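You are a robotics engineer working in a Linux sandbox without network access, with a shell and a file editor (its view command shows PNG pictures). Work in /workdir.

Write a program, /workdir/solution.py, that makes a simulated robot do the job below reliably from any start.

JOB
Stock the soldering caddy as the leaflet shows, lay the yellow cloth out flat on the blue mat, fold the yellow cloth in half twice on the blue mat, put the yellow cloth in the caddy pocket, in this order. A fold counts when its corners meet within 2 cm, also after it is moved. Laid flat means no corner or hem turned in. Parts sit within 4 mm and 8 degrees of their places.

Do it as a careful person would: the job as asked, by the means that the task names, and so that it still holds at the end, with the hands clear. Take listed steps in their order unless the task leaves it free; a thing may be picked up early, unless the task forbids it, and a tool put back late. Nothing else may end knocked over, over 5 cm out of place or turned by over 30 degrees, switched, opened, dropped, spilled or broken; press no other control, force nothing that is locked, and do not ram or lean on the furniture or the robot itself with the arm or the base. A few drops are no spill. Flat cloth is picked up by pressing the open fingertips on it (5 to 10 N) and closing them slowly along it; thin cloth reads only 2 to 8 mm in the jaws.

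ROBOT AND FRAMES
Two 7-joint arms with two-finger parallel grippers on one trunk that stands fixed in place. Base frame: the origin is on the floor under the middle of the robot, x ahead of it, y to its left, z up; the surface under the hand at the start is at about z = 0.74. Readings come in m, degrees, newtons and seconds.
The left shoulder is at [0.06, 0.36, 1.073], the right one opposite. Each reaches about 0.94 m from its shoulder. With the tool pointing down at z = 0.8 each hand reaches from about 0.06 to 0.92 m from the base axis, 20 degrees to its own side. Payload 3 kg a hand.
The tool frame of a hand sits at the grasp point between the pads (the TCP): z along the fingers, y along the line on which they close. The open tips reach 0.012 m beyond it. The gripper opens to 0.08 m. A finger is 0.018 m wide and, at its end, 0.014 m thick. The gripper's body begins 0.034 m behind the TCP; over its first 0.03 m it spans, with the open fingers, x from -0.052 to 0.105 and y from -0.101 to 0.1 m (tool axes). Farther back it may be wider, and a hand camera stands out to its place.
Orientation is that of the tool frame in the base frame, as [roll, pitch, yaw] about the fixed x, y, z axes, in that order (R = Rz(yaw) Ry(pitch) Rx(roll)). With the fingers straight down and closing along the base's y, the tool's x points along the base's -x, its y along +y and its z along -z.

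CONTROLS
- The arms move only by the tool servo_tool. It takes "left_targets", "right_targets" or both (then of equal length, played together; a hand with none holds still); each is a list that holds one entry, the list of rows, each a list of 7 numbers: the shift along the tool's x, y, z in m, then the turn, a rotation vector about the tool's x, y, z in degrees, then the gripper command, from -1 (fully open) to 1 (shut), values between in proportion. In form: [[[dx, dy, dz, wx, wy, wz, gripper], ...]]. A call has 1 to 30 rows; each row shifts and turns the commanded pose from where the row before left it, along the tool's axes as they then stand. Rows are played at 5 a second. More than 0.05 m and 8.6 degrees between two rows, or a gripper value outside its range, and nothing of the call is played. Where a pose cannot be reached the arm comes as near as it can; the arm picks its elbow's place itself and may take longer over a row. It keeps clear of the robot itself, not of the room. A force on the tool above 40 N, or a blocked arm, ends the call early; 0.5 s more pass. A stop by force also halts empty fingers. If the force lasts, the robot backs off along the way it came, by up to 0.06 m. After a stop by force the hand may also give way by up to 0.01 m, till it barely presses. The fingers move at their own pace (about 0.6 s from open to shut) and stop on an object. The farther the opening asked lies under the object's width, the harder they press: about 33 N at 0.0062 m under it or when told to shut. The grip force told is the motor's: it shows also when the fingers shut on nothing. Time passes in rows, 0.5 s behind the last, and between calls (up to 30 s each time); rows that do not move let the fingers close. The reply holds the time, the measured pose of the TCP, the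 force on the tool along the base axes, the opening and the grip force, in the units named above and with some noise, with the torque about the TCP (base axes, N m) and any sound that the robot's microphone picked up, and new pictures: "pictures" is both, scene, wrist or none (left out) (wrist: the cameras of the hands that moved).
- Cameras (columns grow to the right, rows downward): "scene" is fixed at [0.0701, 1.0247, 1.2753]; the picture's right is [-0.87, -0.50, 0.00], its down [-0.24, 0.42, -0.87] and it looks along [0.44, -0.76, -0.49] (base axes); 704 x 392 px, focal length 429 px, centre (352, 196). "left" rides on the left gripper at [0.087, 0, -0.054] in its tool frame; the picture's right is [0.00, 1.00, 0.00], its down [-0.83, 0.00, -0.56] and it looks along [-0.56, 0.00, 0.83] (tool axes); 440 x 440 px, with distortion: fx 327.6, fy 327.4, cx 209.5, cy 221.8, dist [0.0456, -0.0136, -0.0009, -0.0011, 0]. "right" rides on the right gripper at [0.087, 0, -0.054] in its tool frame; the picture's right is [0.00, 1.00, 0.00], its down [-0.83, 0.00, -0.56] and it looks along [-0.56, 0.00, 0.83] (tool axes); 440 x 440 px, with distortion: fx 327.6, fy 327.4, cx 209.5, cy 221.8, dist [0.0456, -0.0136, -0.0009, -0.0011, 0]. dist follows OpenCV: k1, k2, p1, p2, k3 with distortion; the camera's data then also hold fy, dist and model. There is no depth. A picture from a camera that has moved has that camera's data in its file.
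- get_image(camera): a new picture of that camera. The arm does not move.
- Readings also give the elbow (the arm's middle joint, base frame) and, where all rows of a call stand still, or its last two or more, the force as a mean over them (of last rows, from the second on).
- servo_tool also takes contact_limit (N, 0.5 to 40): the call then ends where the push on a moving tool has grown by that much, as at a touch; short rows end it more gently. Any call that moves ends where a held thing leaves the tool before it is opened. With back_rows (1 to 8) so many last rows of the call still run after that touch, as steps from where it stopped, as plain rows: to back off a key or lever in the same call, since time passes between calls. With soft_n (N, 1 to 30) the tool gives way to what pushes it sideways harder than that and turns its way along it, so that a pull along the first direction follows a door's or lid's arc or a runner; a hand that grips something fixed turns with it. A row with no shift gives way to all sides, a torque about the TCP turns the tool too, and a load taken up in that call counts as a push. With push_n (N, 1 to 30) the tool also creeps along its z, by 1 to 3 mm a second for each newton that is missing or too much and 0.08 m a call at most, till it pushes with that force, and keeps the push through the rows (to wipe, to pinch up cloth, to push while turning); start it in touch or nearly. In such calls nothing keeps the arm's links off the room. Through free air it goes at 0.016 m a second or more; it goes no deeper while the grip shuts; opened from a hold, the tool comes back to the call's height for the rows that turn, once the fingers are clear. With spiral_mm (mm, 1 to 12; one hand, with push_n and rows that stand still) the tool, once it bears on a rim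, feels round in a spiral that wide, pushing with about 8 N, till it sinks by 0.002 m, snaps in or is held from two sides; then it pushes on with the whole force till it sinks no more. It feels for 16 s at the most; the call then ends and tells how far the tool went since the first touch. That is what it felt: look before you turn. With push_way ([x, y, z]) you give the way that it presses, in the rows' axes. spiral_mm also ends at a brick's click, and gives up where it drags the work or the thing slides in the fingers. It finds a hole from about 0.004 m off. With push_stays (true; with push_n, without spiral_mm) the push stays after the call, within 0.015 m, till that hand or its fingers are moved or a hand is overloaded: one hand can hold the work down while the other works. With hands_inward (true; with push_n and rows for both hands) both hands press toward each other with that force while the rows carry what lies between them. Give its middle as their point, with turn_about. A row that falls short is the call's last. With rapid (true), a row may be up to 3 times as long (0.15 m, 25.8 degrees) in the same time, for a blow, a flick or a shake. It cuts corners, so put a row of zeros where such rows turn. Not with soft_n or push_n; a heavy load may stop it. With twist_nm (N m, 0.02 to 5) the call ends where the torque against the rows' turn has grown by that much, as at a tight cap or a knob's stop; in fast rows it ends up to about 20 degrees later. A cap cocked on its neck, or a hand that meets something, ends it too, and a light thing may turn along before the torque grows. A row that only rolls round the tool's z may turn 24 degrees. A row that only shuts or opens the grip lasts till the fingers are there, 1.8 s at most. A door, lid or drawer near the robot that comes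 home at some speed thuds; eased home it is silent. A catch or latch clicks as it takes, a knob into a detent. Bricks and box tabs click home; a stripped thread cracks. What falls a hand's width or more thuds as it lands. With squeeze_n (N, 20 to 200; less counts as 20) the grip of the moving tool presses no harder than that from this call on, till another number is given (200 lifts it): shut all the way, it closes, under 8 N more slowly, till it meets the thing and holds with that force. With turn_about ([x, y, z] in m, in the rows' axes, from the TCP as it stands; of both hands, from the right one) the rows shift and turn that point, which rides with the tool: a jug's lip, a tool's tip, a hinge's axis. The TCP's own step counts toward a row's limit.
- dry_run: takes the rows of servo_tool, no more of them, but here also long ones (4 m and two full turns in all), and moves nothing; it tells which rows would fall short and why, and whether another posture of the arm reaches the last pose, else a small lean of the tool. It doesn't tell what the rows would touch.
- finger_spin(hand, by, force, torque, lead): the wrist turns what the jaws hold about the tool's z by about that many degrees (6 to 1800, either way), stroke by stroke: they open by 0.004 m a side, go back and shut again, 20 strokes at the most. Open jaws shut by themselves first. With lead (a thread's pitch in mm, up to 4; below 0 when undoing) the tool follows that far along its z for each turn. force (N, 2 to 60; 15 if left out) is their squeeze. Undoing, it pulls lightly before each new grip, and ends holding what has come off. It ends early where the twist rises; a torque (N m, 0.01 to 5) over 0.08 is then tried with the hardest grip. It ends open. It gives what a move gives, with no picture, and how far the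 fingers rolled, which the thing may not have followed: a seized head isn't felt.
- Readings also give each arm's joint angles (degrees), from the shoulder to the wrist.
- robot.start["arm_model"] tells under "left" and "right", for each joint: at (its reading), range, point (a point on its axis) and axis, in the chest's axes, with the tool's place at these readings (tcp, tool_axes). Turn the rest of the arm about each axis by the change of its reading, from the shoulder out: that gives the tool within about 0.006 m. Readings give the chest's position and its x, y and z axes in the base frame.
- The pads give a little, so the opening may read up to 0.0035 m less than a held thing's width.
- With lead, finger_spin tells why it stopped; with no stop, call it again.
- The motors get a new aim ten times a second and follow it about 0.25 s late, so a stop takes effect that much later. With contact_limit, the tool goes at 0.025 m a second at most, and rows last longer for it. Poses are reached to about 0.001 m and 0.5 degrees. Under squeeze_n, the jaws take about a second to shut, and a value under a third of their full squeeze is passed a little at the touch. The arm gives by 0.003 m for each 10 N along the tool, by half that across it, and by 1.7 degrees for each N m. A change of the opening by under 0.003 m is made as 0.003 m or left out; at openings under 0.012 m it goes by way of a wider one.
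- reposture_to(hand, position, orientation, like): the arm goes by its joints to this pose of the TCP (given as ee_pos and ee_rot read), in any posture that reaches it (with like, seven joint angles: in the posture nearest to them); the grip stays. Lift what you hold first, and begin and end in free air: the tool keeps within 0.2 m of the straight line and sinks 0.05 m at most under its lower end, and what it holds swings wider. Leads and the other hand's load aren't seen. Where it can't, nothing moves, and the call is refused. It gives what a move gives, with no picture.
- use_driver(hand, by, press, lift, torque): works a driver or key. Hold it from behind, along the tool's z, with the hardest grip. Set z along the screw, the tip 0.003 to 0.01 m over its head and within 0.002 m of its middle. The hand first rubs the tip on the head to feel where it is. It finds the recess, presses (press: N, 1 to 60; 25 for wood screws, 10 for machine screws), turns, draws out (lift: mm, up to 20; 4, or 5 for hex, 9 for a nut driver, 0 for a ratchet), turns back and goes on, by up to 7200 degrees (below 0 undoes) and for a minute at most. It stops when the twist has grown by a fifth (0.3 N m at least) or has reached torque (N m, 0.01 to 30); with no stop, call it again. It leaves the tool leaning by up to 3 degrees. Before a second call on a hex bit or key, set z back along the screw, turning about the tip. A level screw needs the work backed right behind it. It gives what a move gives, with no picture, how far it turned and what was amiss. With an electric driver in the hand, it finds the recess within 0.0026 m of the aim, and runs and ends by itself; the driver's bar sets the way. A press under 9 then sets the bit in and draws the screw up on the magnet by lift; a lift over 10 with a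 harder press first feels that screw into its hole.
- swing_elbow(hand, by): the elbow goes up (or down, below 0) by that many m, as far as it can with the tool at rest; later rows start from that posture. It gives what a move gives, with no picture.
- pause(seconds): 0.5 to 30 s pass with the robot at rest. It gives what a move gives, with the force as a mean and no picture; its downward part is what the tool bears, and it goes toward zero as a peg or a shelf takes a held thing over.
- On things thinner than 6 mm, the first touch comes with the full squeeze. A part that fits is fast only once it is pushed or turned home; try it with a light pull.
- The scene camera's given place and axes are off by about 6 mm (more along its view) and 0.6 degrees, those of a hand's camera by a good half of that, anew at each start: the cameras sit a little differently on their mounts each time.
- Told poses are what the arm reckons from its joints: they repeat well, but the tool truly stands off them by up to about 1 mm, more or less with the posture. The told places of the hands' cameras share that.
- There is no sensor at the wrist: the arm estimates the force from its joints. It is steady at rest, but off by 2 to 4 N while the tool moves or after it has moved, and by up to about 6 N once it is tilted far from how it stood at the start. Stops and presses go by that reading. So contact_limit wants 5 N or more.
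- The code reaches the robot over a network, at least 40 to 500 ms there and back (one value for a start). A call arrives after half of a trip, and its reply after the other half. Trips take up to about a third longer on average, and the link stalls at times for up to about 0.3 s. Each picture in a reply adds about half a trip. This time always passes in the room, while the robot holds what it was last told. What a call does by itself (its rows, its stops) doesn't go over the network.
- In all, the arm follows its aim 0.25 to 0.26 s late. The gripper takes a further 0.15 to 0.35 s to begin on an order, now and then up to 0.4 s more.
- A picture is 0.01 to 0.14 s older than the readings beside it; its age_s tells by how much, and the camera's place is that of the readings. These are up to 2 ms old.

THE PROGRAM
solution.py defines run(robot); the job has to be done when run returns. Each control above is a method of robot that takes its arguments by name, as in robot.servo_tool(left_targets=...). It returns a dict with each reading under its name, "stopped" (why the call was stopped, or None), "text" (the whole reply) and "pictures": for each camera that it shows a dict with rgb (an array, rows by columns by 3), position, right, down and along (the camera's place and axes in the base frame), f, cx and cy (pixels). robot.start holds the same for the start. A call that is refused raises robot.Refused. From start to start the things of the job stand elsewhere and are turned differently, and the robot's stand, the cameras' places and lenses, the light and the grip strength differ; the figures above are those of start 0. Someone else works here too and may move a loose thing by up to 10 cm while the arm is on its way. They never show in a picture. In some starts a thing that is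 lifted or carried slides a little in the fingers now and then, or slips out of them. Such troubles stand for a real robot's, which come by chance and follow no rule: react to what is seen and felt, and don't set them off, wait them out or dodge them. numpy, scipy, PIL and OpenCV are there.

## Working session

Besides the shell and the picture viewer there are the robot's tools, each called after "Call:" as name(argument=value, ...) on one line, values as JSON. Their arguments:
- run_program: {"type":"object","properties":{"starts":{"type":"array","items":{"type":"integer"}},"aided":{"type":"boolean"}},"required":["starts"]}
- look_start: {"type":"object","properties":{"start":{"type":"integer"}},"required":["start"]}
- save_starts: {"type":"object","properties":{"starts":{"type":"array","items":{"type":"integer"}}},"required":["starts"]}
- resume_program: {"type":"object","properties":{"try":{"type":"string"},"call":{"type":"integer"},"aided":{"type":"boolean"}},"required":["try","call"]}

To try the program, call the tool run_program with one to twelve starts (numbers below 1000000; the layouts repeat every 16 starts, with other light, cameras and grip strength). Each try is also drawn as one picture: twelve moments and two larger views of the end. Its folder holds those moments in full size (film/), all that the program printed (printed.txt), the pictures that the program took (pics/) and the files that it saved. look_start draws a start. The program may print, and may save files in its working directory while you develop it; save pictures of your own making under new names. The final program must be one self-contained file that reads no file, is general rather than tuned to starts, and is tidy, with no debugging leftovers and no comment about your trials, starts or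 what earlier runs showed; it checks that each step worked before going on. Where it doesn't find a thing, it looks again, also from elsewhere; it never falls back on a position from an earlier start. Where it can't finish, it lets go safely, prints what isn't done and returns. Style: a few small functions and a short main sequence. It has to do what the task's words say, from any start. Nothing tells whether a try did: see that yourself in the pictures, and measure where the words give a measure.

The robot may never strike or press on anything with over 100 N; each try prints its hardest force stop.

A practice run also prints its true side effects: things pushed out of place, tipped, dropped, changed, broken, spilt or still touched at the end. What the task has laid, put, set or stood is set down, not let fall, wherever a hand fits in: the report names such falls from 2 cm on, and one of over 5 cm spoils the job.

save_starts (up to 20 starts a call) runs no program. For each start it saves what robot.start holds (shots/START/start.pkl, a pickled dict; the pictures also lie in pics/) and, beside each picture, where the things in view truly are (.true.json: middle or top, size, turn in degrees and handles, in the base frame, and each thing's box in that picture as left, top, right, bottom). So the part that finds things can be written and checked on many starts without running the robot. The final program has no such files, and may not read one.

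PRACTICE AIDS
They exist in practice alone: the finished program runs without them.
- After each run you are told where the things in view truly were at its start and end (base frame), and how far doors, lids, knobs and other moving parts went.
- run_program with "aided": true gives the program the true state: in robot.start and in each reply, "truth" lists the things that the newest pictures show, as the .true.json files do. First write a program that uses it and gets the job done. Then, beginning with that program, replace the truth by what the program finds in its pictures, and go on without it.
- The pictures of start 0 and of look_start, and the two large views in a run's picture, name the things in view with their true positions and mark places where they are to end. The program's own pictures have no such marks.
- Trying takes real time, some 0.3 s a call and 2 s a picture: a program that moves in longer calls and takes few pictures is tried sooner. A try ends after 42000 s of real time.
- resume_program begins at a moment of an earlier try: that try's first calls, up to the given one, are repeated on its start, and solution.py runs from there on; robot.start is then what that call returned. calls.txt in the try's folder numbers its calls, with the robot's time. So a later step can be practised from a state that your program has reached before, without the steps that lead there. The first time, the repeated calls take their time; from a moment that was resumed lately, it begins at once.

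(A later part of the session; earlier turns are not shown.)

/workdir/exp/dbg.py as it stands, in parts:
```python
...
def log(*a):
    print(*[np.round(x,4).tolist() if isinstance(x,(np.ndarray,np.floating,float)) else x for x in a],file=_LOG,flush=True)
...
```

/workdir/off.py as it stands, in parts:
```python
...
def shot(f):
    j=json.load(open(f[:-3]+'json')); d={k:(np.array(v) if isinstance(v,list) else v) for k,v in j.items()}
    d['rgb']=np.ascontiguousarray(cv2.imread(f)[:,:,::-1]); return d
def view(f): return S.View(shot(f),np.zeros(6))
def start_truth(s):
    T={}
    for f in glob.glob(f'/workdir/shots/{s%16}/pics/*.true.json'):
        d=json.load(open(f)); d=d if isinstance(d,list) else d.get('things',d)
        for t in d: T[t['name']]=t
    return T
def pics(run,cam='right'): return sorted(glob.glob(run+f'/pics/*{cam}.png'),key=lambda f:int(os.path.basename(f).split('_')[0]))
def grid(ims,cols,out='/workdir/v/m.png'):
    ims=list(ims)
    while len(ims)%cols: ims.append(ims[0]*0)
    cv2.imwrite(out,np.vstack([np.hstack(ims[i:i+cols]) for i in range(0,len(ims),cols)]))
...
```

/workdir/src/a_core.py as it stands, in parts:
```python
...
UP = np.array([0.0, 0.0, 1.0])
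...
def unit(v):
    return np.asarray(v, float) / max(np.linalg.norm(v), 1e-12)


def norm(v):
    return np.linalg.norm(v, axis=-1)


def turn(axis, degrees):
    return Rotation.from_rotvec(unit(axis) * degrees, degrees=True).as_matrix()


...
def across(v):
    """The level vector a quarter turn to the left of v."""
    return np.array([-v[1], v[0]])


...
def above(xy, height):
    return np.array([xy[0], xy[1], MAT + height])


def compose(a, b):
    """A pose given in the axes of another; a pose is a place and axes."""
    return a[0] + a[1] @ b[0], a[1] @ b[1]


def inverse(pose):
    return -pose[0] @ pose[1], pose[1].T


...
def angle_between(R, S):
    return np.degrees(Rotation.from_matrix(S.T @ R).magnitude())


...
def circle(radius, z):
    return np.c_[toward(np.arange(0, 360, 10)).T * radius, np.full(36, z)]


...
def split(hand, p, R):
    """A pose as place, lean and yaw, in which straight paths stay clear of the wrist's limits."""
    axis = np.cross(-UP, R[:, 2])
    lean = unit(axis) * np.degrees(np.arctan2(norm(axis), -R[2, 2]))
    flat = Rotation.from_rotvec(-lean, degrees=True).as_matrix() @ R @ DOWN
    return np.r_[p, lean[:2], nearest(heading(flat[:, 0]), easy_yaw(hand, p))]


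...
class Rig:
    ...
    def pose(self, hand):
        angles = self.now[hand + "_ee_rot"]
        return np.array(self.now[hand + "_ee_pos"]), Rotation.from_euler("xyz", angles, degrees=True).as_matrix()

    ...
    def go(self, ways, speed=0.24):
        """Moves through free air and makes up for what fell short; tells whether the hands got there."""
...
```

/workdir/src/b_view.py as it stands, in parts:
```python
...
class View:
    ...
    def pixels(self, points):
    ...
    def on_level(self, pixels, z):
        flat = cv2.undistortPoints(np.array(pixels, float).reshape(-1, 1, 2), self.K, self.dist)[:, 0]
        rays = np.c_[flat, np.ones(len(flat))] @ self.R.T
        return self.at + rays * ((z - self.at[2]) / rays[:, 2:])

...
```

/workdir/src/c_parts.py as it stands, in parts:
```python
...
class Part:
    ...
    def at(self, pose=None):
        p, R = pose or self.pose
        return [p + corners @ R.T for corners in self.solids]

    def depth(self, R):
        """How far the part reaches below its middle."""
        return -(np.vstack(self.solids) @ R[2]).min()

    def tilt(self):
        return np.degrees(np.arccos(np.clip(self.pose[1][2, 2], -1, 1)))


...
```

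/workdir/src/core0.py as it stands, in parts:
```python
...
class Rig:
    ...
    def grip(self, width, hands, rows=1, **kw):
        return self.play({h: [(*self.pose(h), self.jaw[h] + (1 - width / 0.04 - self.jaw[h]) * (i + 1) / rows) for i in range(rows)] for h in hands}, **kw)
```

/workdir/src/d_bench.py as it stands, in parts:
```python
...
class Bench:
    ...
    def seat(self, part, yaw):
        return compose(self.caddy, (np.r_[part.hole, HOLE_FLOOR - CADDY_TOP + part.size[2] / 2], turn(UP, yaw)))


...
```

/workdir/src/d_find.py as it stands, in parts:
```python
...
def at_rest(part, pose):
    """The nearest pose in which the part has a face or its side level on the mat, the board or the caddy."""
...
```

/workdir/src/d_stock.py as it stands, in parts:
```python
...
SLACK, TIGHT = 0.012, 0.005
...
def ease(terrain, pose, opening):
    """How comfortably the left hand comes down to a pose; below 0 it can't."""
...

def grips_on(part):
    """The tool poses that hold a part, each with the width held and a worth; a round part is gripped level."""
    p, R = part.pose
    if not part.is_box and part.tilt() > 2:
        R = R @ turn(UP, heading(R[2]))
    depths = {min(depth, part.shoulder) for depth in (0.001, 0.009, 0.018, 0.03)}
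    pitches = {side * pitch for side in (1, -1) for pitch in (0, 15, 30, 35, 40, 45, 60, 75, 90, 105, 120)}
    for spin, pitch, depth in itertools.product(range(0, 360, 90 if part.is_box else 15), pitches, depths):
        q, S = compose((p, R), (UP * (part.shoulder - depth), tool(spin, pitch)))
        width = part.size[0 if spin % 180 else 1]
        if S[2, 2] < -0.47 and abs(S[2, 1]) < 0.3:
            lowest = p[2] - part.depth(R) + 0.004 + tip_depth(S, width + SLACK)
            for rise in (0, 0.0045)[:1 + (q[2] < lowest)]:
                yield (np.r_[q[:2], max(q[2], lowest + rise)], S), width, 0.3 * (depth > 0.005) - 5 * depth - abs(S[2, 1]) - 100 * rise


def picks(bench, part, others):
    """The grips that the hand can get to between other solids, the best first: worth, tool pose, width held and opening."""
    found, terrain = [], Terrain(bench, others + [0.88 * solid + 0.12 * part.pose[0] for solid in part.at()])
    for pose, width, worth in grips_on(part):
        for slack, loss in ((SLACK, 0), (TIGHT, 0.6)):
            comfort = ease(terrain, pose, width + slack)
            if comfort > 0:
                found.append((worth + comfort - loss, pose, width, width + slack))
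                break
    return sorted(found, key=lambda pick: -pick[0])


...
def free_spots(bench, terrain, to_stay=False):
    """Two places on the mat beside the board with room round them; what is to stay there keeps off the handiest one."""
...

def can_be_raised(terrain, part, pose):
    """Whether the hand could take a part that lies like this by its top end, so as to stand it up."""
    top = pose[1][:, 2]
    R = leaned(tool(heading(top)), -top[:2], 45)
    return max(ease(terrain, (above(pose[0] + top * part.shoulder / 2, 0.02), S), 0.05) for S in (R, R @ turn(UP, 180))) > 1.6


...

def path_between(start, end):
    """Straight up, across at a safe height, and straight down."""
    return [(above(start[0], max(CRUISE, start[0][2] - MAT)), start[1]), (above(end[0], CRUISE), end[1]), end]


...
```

```bash
cd /workdir && python3 - <<'E'
def sub(f,a,b,n=1):
    s=open(f).read(); assert s.count(a)>=1,(f,a); open(f,'w').write(s.replace(a,b) if n==0 else s.replace(a,b,n))
f='src/d_stock.py'
s=open(f).read()
a=s.index('def can_be_raised'); b=s.index('def path_between')
s=s[:a]+'''def can_be_raised(terrain, part, pose, uprights):
    """Whether a part that lies in this pose could be stood up in one go."""
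    grips = ((hand, compose(inverse(pose), hand), width) for hand, width, _ in grips_on(part, pose))
    return any(grip[1][2, 2] < -0.47 and ease(terrain, hand, width + SLACK) > 1
               and any(ease(terrain, compose(goal, grip), width + TIGHT) > 1 for goal in uprights) for hand, grip, width in grips)


def goals_for(bench, terrain, part, seat):
    """Where to take a part next, as lists of poses, the best list first: into its hole, upright on the mat, or lying there."""
    if seat and part.tilt() < 6:
        yield [bench.seat(part, yaw) for yaw in ((90, 270) if part.is_box else range(0, 360, 15))]
    turns = [turn(UP, yaw) for yaw in range(0, 360, 30)]
    for to_stay in [True] * (not seat) + [False]:
        uprights = [(above(spot, part.size[2] / 2), R) for spot in free_spots(bench, terrain, to_stay) for R in turns]
        yield uprights
    lying = at_rest(part, part.pose)[1] if 45 < part.tilt() < 135 else turn([1, 0, 0], 90)
    poses = [(above(p, part.depth(lying)), R @ lying) for p, R in uprights]
    yield [(p, R) for p, R in poses if (norm(p - part.pose[0]) > 0.04 or angle_between(R, lying) > 45) and can_be_raised(terrain, part, (p, R), uprights)]


'''+s[b:]
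open(f,'w').write(s)
sub(f,'''def grips_on(part):
    """The tool poses that hold a part, each with the width held and a worth; a round part is gripped level."""
    p, R = part.pose
    if not part.is_box and part.tilt() > 2:''','''def grips_on(part, pose):
    """The tool poses that hold a part, each with the width held and a worth; a round part is gripped level."""
    p, R = pose
    if not part.is_box and R[2, 2] < 0.999:''')
sub(f,'for pose, width, worth in grips_on(part):','for pose, width, worth in grips_on(part, part.pose):')
E
./build.sh src/a_core.py src/b_view.py exp/dbg.py src/c_parts.py src/d_find.py src/d_bench.py src/d_stock.py exp/e20.py
(python3 t_plan3.py 1 0 1 2 3 4 5 6 7 > /tmp/a.txt & python3 t_plan3.py 1 8 9 10 11 12 13 14 15 > /tmp/b.txt; wait); cat /tmp/a.txt /tmp/b.txt;  python3 t_plan3.py 0 8 | head -1
```

```text
1111 solution.py
0 OK  swab_ swab^ swab! clea! flux! sold! brai! mask^ mask! tinn! past! 30s swab box at [ 0.   0.3 -0. ] tilt 90
1 OK  swab! clea! flux! sold! brai_ brai^ brai! mask^ mask! tinn^ tinn! past! 38s mask bottle at [-0.2  0.3 -0. ] tilt 90
2 OK  swab_ swab^ swab! clea! flux! sold! brai_ brai^ brai! mask! tinn! past! 28s cleaner bottle at [0.1 0.3 0. ] tilt 0
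3 OK  swab! clea! flux_ flux^ flux! sold! brai! mask! tinn^ tinn! past^ past! 42s mask bottle at [-0.1  0.1  0. ] tilt 0
4 OK  swab^ swab! clea! flux! sold^ sold! (brai) mask^* brai^ brai! mask! tinn^ tinn! past! 28s cleaner bottle at [0.1 0.3 0. ] tilt 0
5 OK  swab^ swab! clea! flux! sold! brai! mask! tinn^ tinn! past_ past^ past! 29s paste jar at [-0.   0.1 -0. ] tilt 90
6 OK  swab! clea_ clea^ clea! flux! sold! brai! mask! tinn! past^ past! 26s cleaner bottle at [ 0.1  0.3 -0. ] tilt 90
7 OK  swab! clea! flux! sold! brai! mask_ mask^ mask! tinn! past! 19s paste jar at [-0.1  0.3 -0. ] tilt 0
8 OK  swab! (clea) sold^* clea^ clea! flux! sold! brai_T brai^ brai! mask_ mask^ mask! tinn! past! 45s cleaner bottle at [ 0.   0.2 -0. ] tilt 90
9 OK  swab! clea^ clea! flux! sold! brai_ brai^ brai! mask_ mask^ mask! tinn! past! 40s cleaner bottle at [ 0.1  0.3 -0. ] tilt 90
10 OK  swab! clea! flux_T flux^ flux! sold^ sold! brai! mask! tinn^ tinn! past! 37s mask bottle at [-0.2  0.2  0. ] tilt 0
11 OK  swab! clea! flux! sold! brai^ brai! mask^ mask! tinn! past! 26s mask bottle at [-0.1  0.2 -0. ] tilt 90
12 OK  flux_* swab^ swab! clea! flux^ flux! sold! brai! mask_ mask^ mask! tinn! past! 27s tinner pot at [ 0.1  0.3 -0. ] tilt 0
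13 OK  swab! clea_ clea^ clea! flux! sold! brai! mask! tinn! past! 16s tinner pot at [-0.   0.3 -0. ] tilt 0
14 OK  swab! clea^ clea! flux! sold! brai! mask! tinn! past! 15s cleaner bottle at [-0.1  0.3 -0. ] tilt 90
15 OK  swab_ swab^ swab! clea^ clea! flux! sold! brai! mask^ mask! tinn! past! 25s solder tube at [0.1 0.1 0. ] tilt 0
8 OK  swab! clea! flux! sold! brai_T brai^ brai! mask_ mask^ mask! tinn! past! 28s Exception ignored on flushing sys.stdout:
BrokenPipeError: [Errno 32] Broken pipe
```

```bash
cd /workdir
cat top.py seq.py | head -60; grep -h "^H \|ONCE\|FLAT" runs/024_*/log.txt | cut -c1-150; ls runs/024_start211/pics | tail -60 | tr '\n' ' '
```

```text
#!/usr/bin/env python3
# top halves of wrist pictures: top.py RUN from to cols scale
from off import *
run=sorted(glob.glob('runs/'+sys.argv[1]+'*'))[0]; a,b,cols,sc=int(sys.argv[2]),int(sys.argv[3]),int(sys.argv[4]),float(sys.argv[5]); ims=[]
for f in sorted(glob.glob(run+'/pics/*t.png')):
    n=os.path.basename(f)
    if a<=int(n[:3])<=b:
        im=cv2.resize(cv2.imread(f)[::-1,::-1][:300],None,fx=sc,fy=sc,interpolation=cv2.INTER_AREA); cv2.putText(im,n[:-4],(3,im.shape[0]-5),0,.45,(0,255,255),1); ims.append(im)
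grid(ims,cols)
#!/usr/bin/env python3
# rectified overhead pictures (camera higher than 1.15) of each start of a run, one row per start
from off import *
rows=[];Z=int(sys.argv[2]) if len(sys.argv)>2 else 200
for run in sorted(glob.glob('runs/'+sys.argv[1]+'*'),key=lambda r:(int(r.split('start')[1])//16,int(r.split('start')[1]))):
    s=int(run.split('start')[1]); b=np.array(start_truth(s)['caddy board']['centre'][:2])-[.185,.25]; ims=[]
    gx,gy=np.meshgrid(np.linspace(.44,-.03,Z),np.linspace(.03,-.44,Z),indexing='ij'); P=np.stack([gx+b[0],gy+b[1],gx*0+.742],-1)
    for f in pics(run)[1:]:
        v=view(f)
        if v.at[2]>1.15 and v.R[2,2]<-.85 and abs(v.at[1]-b[1]+.2)<.04:
            m=v.pixels(P).astype(np.float32); im=cv2.remap(cv2.GaussianBlur(v.rgb[:,:,::-1],(0,0),.6),m[...,0],m[...,1],cv2.INTER_LINEAR)
            cv2.putText(im,f'{s}:'+os.path.basename(f)[:3],(3,12),0,.4,(0,0,255),1); ims.append(im)
    rows.append(ims[int(sys.argv[4]) if len(sys.argv)>4 else 0:])
n=min(max(map(len,rows)),int(sys.argv[3]) if len(sys.argv)>3 else 9)
cv2.imwrite('v/m.png',np.vstack([np.hstack((r+[np.zeros((Z,Z,3),np.uint8)]*n)[:n]) for r in rows]))
H [-60, -50, -40, -30] [-10, 0, 10]
FLAT 239.4
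ONCE gaps [0.047, 0.051, 0.279, 0.279, 0.283, 0.291]
H [120, 130, 140, 150] [-10, 0, 10]
FLAT 301.0
ONCE gaps [0.005, 0.017, 0.289, 0.29, 0.294, 0.294]
H [-60, -50, -40, -30] [-10, 0, 10]
FLAT 217.3
ONCE gaps [0.029, 0.046, 0.285, 0.286, 0.287, 0.293]
H [120, 130, 140, 150] [-10, 0, 10]
NOT FLAT
H [-60, -50, -40, -30] [-10, 0, 10]
FLAT 356.8
H [120, 130, 140, 150] [-10, 0, 10]
FLAT 221.8
ONCE gaps [0.019, 0.02, 0.276, 0.288, 0.291, 0.302]
H [-60, -50, -40, -30] [-10, 0, 10]
NOT FLAT
H [120, 130, 140, 150] [-10, 0, 10]
FLAT 152.5
ONCE gaps [0.036, 0.039, 0.274, 0.275, 0.291, 0.293]
H [-60, -50, -40, -30] [-10, 0, 10]
H [120, 130, 140, 150] [-10, 0, 10]
FLAT 174.2
ONCE gaps [0.012, 0.052, 0.278, 0.286, 0.289, 0.298]
H [-60, -50, -40, -30] [-10, 0, 10]
H [120, 130, 140, 150] [-10, 0, 10]
FLAT 176.5
ONCE gaps [0.019, 0.029, 0.268, 0.279, 0.284, 0.296]
150_right.json 150_right.png 151_left.json 151_left.png 151_right.json 151_right.png 152_left.json 152_left.png 152_right.json 152_right.png 158_right.json 158_right.png 164_left.json 164_left.png 164_right.json 164_right.png 165_left.json 165_left.png 165_right.json 165_right.png 166_left.json 166_left.png 166_right.json 166_right.png 168_left.json 168_left.png 169_right.json 169_right.png 170_left.json 170_left.png 170_right.json 170_right.png 171_left.json 171_left.png 171_right.json 171_right.png 176_right.json 176_right.png 182_left.json 182_left.png 182_right.json 182_right.png 183_left.json 183_left.png 183_right.json 183_right.png 184_left.json 184_left.png 184_right.json 184_right.png 185_left.json 185_left.png 185_right.json 185_right.png 186_left.json 186_left.png 186_right.json 186_right.png 191_right.json 191_right.png 
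```

```bash
cd /workdir && cat > t_fold.py <<'E'
# rectified pictures at the 'state' lines of a run where the cloth is folded, with true corners
from off import *
import re,ast
ims=[];Z=int(sys.argv[2]); lo,hi=float(sys.argv[3]),float(sys.argv[4])
for run in sorted(glob.glob('runs/'+sys.argv[1]+'*')):
    s=int(run.split('start')[1]); b=np.array(start_truth(s)['caddy board']['centre'][:2])-[.185,.25]
    st=[l for l in open(run+'/log.txt') if l.startswith('state')]
    fs=[f for f in pics(run)[1:] if (v:=view(f)).at[2]>1.15 and v.R[2,2]<-.85 and abs(v.at[1]-b[1]+.2)<.04]
    for l,f in zip(st,fs):
        c=np.array(ast.literal_eval(l[6:l.index(']]')+2])); o=float(l.split('open ')[1].split()[0]); d=np.sort([S.norm(c[i]-c[j]) for i in range(4) for j in range(i)])
        if not(lo<o<hi and d[1]<.06): continue
        m=c[:,:2].mean(0); v=view(f); h=.2
        gx,gy=np.meshgrid(np.linspace(h,-h,Z),np.linspace(h,-h,Z),indexing='ij'); P=np.stack([gx+m[0],gy+m[1],gx*0+.744],-1)
        q=v.pixels(P).astype(np.float32); im=cv2.remap(v.shot['rgb'][:,:,::-1],q[...,0],q[...,1],cv2.INTER_CUBIC)
        for p in c:
            w=v.on_level(v.pixels(p),.744)[0]; cv2.circle(im,(int((m[1]+h-w[1])/2/h*Z),int((m[0]+h-w[0])/2/h*Z)),2,(0,0,255) if p[2]>.7435 else (255,0,0),-1)
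        cv2.putText(im,f'{s} {d[:2].round(3)} z{((c[:,2]-.74)*1000).round()}',(3,12),0,.42,(255,255,255),1); ims.append(im)
grid(ims[:9],3)
E
python3 t_fold.py 024 480 .4 .62
```

```text
(no output)
```

View /workdir/v/m.png

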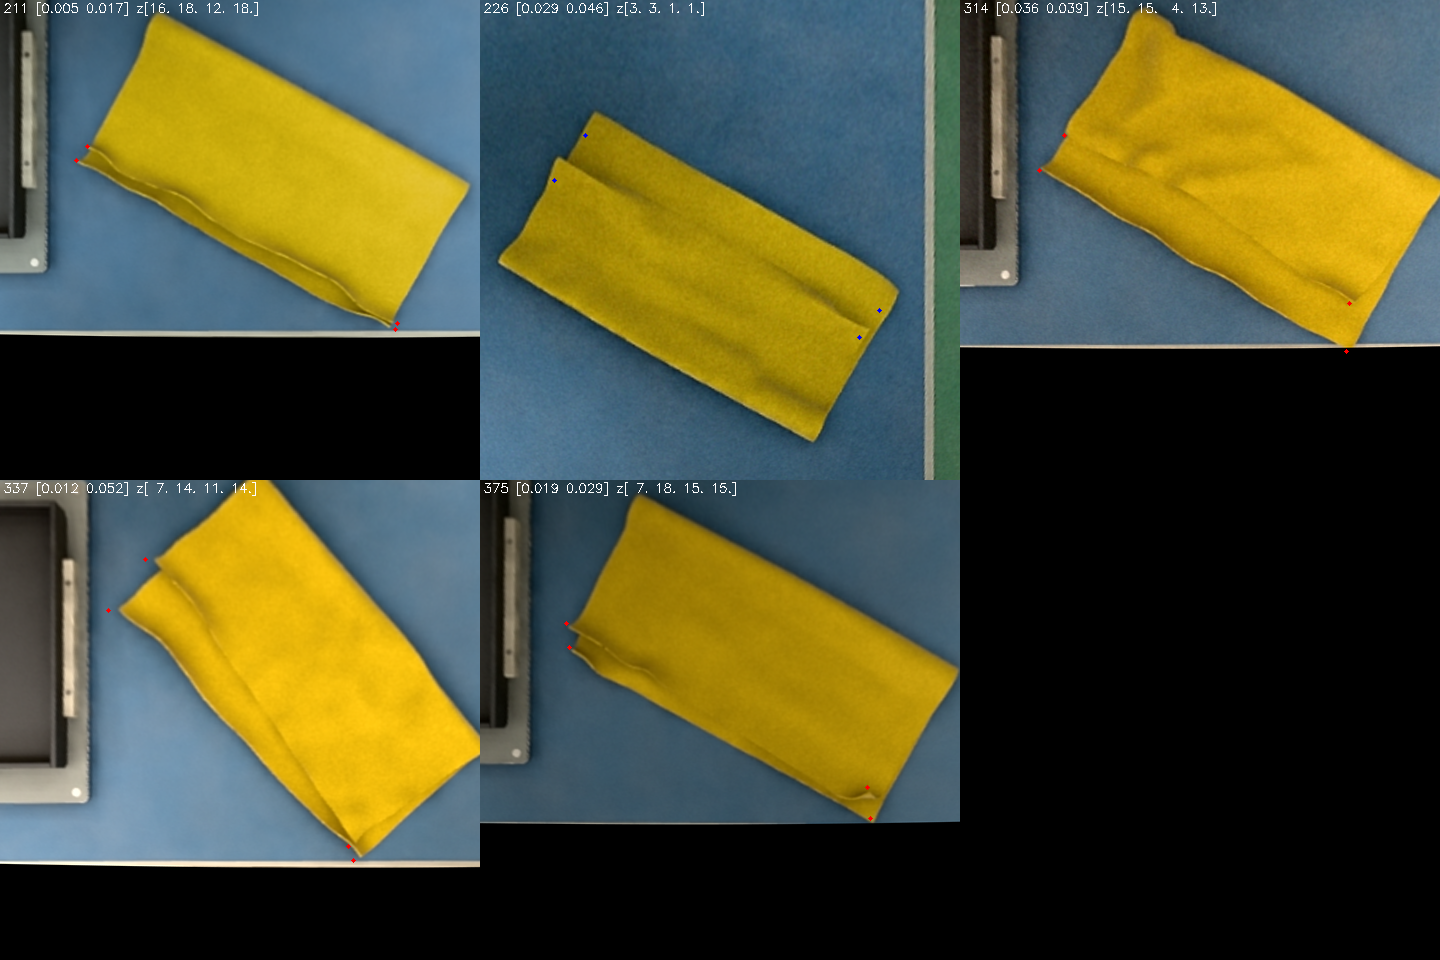

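```bash
cd /workdir && ./seq.py 024 130 11; for s in 245 276; do echo == $s; grep -v "^state\|let go\|^tight" runs/024_start$s/log.txt | cut -c1-170 | head -42; done
```

```text
== 245
H [120, 130, 140, 150] [-10, 0, 10]
  place [0.19, -0.21] 180.0 [0.038, 0.243, 0.064, 0.109, 0.297, 0.04, 0.06, 0.11, 0.107, 0.11]
  flat? 0.2596 [0.1183, 0.1511, 0.0819, 0.1612] [0.0, 0.0007, 0.0013, 0.0036] [0.0158, 0.0377, 0.0181, 0.0393]
  sweep left [0.5187, -0.2152]
  SHORT 10.3 {'right': [-0.002, 0.0, 0.003, -0.299, 0.401, -0.199]}
pinched stretch [0.25] t 22.8 real 135 | l [0.4835, -0.2193, 0.7551] F [0.9, 0.5, 5.8] w 0.0046
  SHORT 27.1 {'left': [-0.001, -0.001, -0.004, 0.146, -0.047, -0.199]}
  flat? 0.238 [0.206, 0.195, 0.1085, 0.1106] [0.0135, 0.0, 0.0088, 0.0084] [0.0275, 0.0132, 0.0215, 0.017]
  sweep right [0.5644, -0.3045]
pinched stretch [0.04] t 52.4 real 369 | r [0.5568, -0.2665, 0.7539] F [1.4, -2.1, 4.9] w 0.0024
  flat? 0.6074 [0.3257, 0.0606, 0.3534, 0.0705] [0.0015, 0.0007, 0.0045, 0.0042] [0.0534, 0.0049, 0.0766, 0.0156]
  plan -0.2278 left [[0.6186, -0.1227], [0.6862, -0.3017]] 0.0746
  SHORT 70.4 {'right': [-0.002, 0.003, -0.002, 0.496, 0.548, 0.53]}
pinched stretch [0.25 0.13] t 81.3 real 557 | l [0.5883, -0.147, 0.7538] F [0.7, 1.0, 4.4] w 0.0031 | r [0.6481, -0.2999, 0.7551] F [1.8, -1.2, 7.3] w 0.0026
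  STOP 89.7 stopped in row 14 (right hand): the force on the tool changed by as much as was asked; the commanded pose now lies on the row's line, as far along as 
  SHORT 109.4 {'right': [-0.132, -0.094, -0.233, 6.159, -11.914, 65.645]}
  SHORT 110.9 {'right': [-0.131, -0.094, -0.232, 5.607, -12.172, 65.021]}
  SHORT 111.9 {'right': [-0.13, -0.093, -0.232, 5.592, -12.212, 64.621]}
  unwind right [130.7, 4.4, -143.0, 150.8, -163.9, -32.8, 89.4] [-62.8, -89.9, 76.5, 173.8, 81.4, 94.6, -120.9]
  flat? 0.5983 [0.2973, 0.2557, 0.0567, 0.2901] [0.007, 0.001, 0.0039, 0.0058] [0.0147, 0.0201, 0.016, 0.0539]
  plan 0.097 left [[0.3679, -0.1411], [0.5238, -0.2081]] 0.0607
  SHORT 129.2 {'left': [0.029, 0.064, 0.049, 2.295, 1.312, -6.021]}
  SHORT 130.7 {'left': [0.027, 0.061, 0.048, 2.323, 1.274, -5.521]}
  SHORT 131.7 {'left': [0.027, 0.061, 0.048, 2.323, 1.274, -5.521]}
  PINCH FAILED
  unwind left [93.1, -38.4, -60.4, 141.1, -36.2, 65.2, -3.9] [25.5, -18.5, 2.2, 143.4, 1.0, 54.9, -32.9]
  unwind right [-90.8, -84.0, 53.8, 122.6, 55.3, 122.9, -45.8] [10.9, -22.4, 0.0, 129.7, 1.5, 82.1, 10.2]
  flat? 0.7117 [0.2975, 0.2896, 0.2539, 0.1685] [0.0105, 0.0041, 0.0087, 0.0033] [0.013, 0.0074, 0.0153, 0.0111]
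  plan 0.3521 left [[0.6098, -0.2579], [0.5206, -0.4094]] 0.0895
  STOP 164.8 stopped in row 4 (right hand): the force on the tool passed its limit at 48 N (the readings are from after the stop); the commanded pose is now the me
pinched stretch [ 0.32 -0.05] t 164.8 real 912 | l [0.5762, -0.2496, 0.7557] F [0.6, -0.8, 0.3] w 0.0026 | r [0.4882, -0.3922, 0.7547] F [-0.4, -0.2, 5.1] w 0.0036
  STOP 172.6 stopped in row 8 (right hand): the force on the tool changed by as much as was asked; the commanded pose now lies on the row's line, as far along as t
  unwind right [99.6, 69.8, -123.0, 124.6, 47.8, 110.8, -36.9] [11.0, -22.6, -0.2, 129.9, 1.6, 82.1, 10.6]
  flat? 0.7421 [0.2136, 0.2868, 0.2102, 0.269] [0.003, 0.0125, 0.0005, 0.0009] [0.0123, 0.0066, 0.0098, 0.0405]
  plan 0.568 left [[0.6183, -0.2174], [0.5956, -0.3747]] 0.0899
pinched stretch [0.29 0.03] t 212.6 real 1208 | l [0.5828, -0.2079, 0.7546] F [1.9, -0.5, 5.5] w 0.0034 | r [0.5567, -0.3688, 0.7553] F [-2.2, 1.0, 13.6] w 0.0029
  STOP 222.5 stopped in row 21 (right hand): the force on the tool changed by as much as was asked; the commanded pose now lies on the row's line, as far along as 
  unwind right [-73.2, -59.9, 57.5, 125.7, 41.9, 103.4, -30.3] [10.4, -22.3, 0.3, 129.7, 1.9, 82.3, 10.6]
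  flat? 0.9512 [0.2836, 0.2805, 0.2863, 0.2903] [0.0056, 0.005, 0.0101, 0.0009] [0.0064, 0.0087, 0.006, 0.0067]
  plan 1.3696 right [[0.6205, -0.1347], [0.6527, -0.3809]] 0.1182
pinched stretch [0.26 0.09] t 260.2 real 1436 | l [0.5827, -0.145, 0.7534] F [-1.4, -1.1, 6.2] w 0.0031 | r [0.6153, -0.3798, 0.7536] F [2.4, -0.9, 6.5] w 0.0026
  STOP 268.4 stopped in row 9 (left hand): the force on the tool changed by as much as was asked; the commanded pose now lies on the row's line, as far along as th
== 276
H [120, 130, 140, 150] [-10, 0, 10]
  place [0.2025, -0.235] 180.0 [0.023, 0.283, 0.023, 0.154, 0.336, 0.018, 0.04, 0.11, 0.108, 0.11]
  flat? 0.3073 [0.1813, 0.167, 0.1977, 0.1011] [0.0152, 0.0025, 0.0015, 0.005] [0.0124, 0.0284, 0.0325, 0.0059]
  sweep left [0.3742, -0.2855]
pinched stretch [0.23] t 25.0 real 140 | l [0.3969, -0.257, 0.7534] F [-0.3, -0.7, 6.4] w 0.0029
  SHORT 30.4 {'left': [0.002, -0.001, -0.004, 0.284, 0.458, -0.168]}
  unwind left [-8.1, -36.5, 31.4, 153.6, 21.1, 59.9, -52.7] [1.0, -33.9, 22.8, 154.0, 14.8, 58.3, -47.6]
  flat? 0.2517 [0.2188, 0.0395, 0.2943, 0.0892] [0.0142, 0.0053, 0.0022, 0.0] [0.0143, 0.0044, 0.0533, 0.0113]
  sweep right [0.5346, -0.3261]
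pinched stretch [-0.01] t 54.5 real 377 | r [0.5143, -0.2963, 0.756] F [4.7, -5.7, 5.4] w 0.0035
  SHORT 58.4 {'right': [-0.002, -0.001, -0.003, 0.294, 0.117, 0.2]}
  flat? 0.4251 [0.2979, 0.1838, 0.2844, 0.0699] [0.005, 0.0149, 0.0022, 0.0075] [0.0034, 0.0104, 0.0234, 0.0168]
  plan 0.5677 left [[0.561, -0.1368], [0.5986, -0.3463]] 0.08
pinched stretch [0.23 0.04] t 85.1 real 581 | l [0.5357, -0.1642, 0.7536] F [2.0, 1.2, 4.7] w 0.0045 | r [0.562, -0.3487, 0.7554] F [2.7, 1.7, 8.3] w 0.0026
  STOP 91.2 stopped in row 6 (right hand): the force on the tool changed by as much as was asked; the commanded pose now lies on the row's line, as far along as t
  SHORT 105.8 {'left': [-0.002, -0.002, 0.002, -0.31, -0.064, 0.2]}
  SHORT 107.9 {'right': [-0.125, -0.109, -0.38, 1.194, -3.951, 87.248]}
  SHORT 109.2 {'right': [-0.125, -0.109, -0.38, 1.194, -3.951, 87.248]}
  SHORT 110.1 {'right': [-0.125, -0.109, -0.38, 1.194, -3.951, 87.248]}
  unwind refused it found no way there; nothing moved
  flat? 0.0528 [0.152, 0.081, 0.1346, 0.0035] [0.0041, 0.0067, 0.0, 0.0] [0.0037, 0.0011, 0.0184, 0.0005]
  sweep left [0.2993, -0.2536]
  SHORT 111.2 {'right': [-0.094, 0.252, -0.338, 1.194, 6.049, 87.248]}
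  SHORT 112.0 {'right': [-0.094, 0.251, -0.338, 1.194, 6.049, 87.248]}
  SHORT 112.9 {'right': [-0.094, 0.252, -0.338, 1.194, 6.049, 87.248]}
  SHORT 116.0 {'left': [0.006, 0.025, 0.008, 0.395, 0.151, 4.373]}
  SHORT 116.9 {'left': [0.006, 0.025, 0.008, 0.323, 0.082, 4.473]}
  SHORT 117.7 {'left': [0.006, 0.025, 0.008, 0.323, 0.082, 4.473]}
  PINCH FAILED
  SHORT 124.0 {'right': [-0.125, -0.109, -0.38, 1.194, -3.951, 87.248]}
  SHORT 124.9 {'right': [-0.125, -0.109, -0.38, 1.194, -3.951, 87.248]}
  SHORT 125.7 {'right': [-0.125, -0.109, -0.38, 1.194, -3.951, 87.248]}
  unwind refused it found no way there; nothing moved
  flat? 0.0527 [0.152, 0.0813, 0.1343, 0.0042] [0.0042, 0.007, 0.0, 0.0] [0.0037, 0.0011, 0.0184, 0.0006]
  sweep left [0.3146, -0.3951]
  SHORT 126.9 {'right': [-0.094, 0.252, -0.338, 1.194, 6.049, 87.248]}
  SHORT 127.7 {'right': [-0.094, 0.252, -0.338, 1.194, 6.049, 87.248]}
  SHORT 128.5 {'right': [-0.094, 0.252, -0.338, 1.194, 6.049, 87.248]}
  SHORT 132.7 {'left': [0.018, 0.148, 0.046, -0.332, 0.048, 32.646]}
  SHORT 134.0 {'left': [0.018, 0.148, 0.046, -0.332, 0.048, 32.646]}
  SHORT 134.8 {'left': [0.018, 0.148, 0.046, -0.332, 0.048, 32.646]}
  PINCH FAILED[ WARN:0@3.789] global loadsave.cpp:1063 imwrite_ Unsupported depth image for selected encoder is fallbacked to CV_8U.
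```

View /workdir/v/m.png

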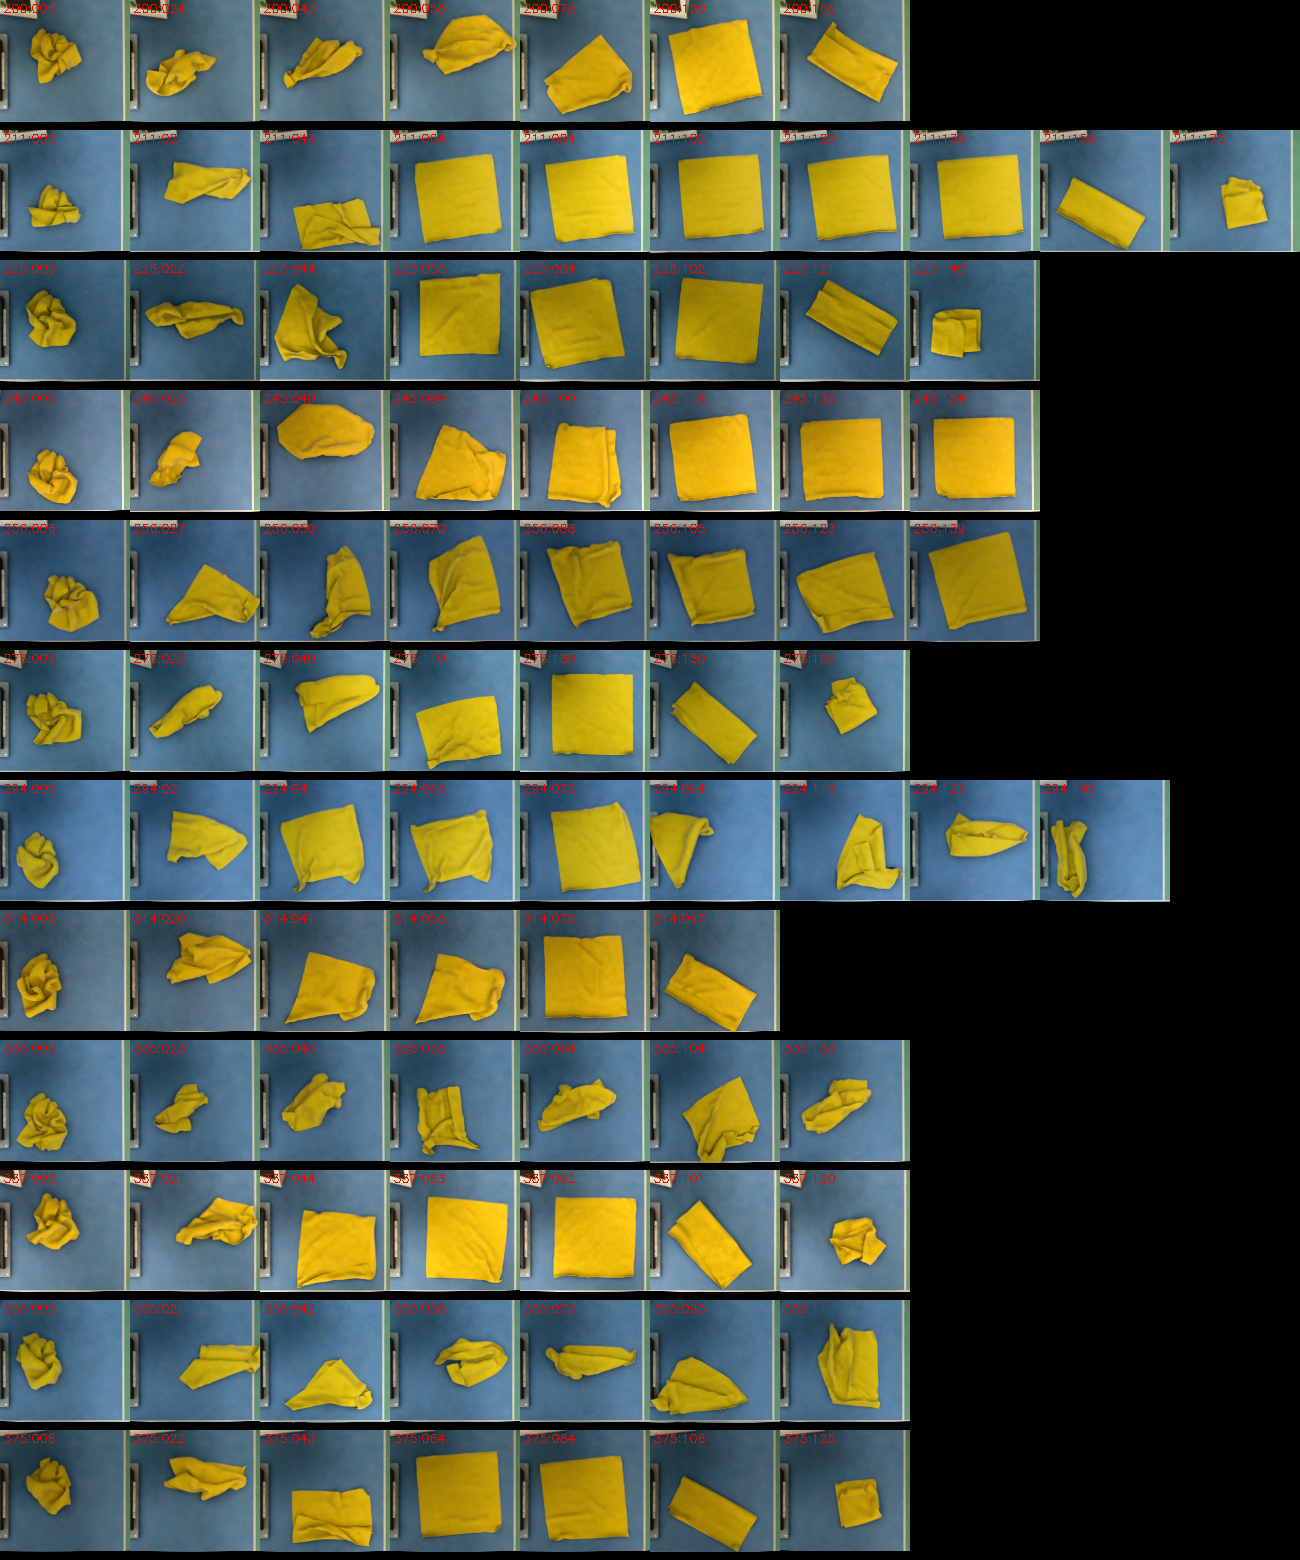

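```bash
cd /workdir && cat > t_ear.py <<'E'
# near strips of nearly flat cloths with true corners
from off import *
import re,ast
ims=[]
for run in sorted(glob.glob('runs/'+sys.argv[1]+'*')):
    s=int(run.split('start')[1]); b=np.array(start_truth(s)['caddy board']['centre'][:2])-[.185,.25]
    L=open(run+'/log.txt').read().split('\n'); st=[(l,L[i+1]+L[i+2]) for i,l in enumerate(L) if l.startswith('state')]
    fs=[f for f in pics(run)[1:] if (v:=view(f)).at[2]>1.15 and v.R[2,2]<-.85 and abs(v.at[1]-b[1]+.2)<.04]
    if len(fs)!=len(st): continue
    for (l,nx),f in zip(st,fs):
        c=np.array(ast.literal_eval(l[6:l.index(']]')+2])); o=float(l.split('open ')[1].split()[0])
        if o<.9: continue
        n=c[np.argsort(c[:,0])[:2]]; n=n[np.argsort(-n[:,1])]; m=n[:,:2].mean(0); l2=S.unit((n[0]-n[1])[:2]); u=-S.across(l2); v=view(f)
        a,bb=np.meshgrid(np.linspace(.08,-.03,145),np.linspace(.18,-.18,470),indexing='ij'); P=np.concatenate([m+a[...,None]*u+bb[...,None]*l2,a[...,None]*0+.743],-1)
        q=v.pixels(P).astype(np.float32); im=cv2.remap(v.shot['rgb'][:,:,::-1],q[...,0],q[...,1],cv2.INTER_CUBIC)
        for p in n:
            w=v.on_level(v.pixels(p),.743)[0][:2]-m; cv2.circle(im,(int((.18-w@l2)/.36*470),int((.08-w@u)/.11*145)),2,(0,0,255),-1)
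        cv2.putText(im,f'{s}:{os.path.basename(f)[:3]} {o} w{S.norm(n[0]-n[1]):.3f} z{((n[:,2]-.74)*1000).round()} {"FLAT" if "FLAT" in nx else ""}',(70,12),0,.42,(0,0,0),1); ims.append(im)
grid(ims[:27],3)
E
python3 t_ear.py 024
```

```text
(no output)
```

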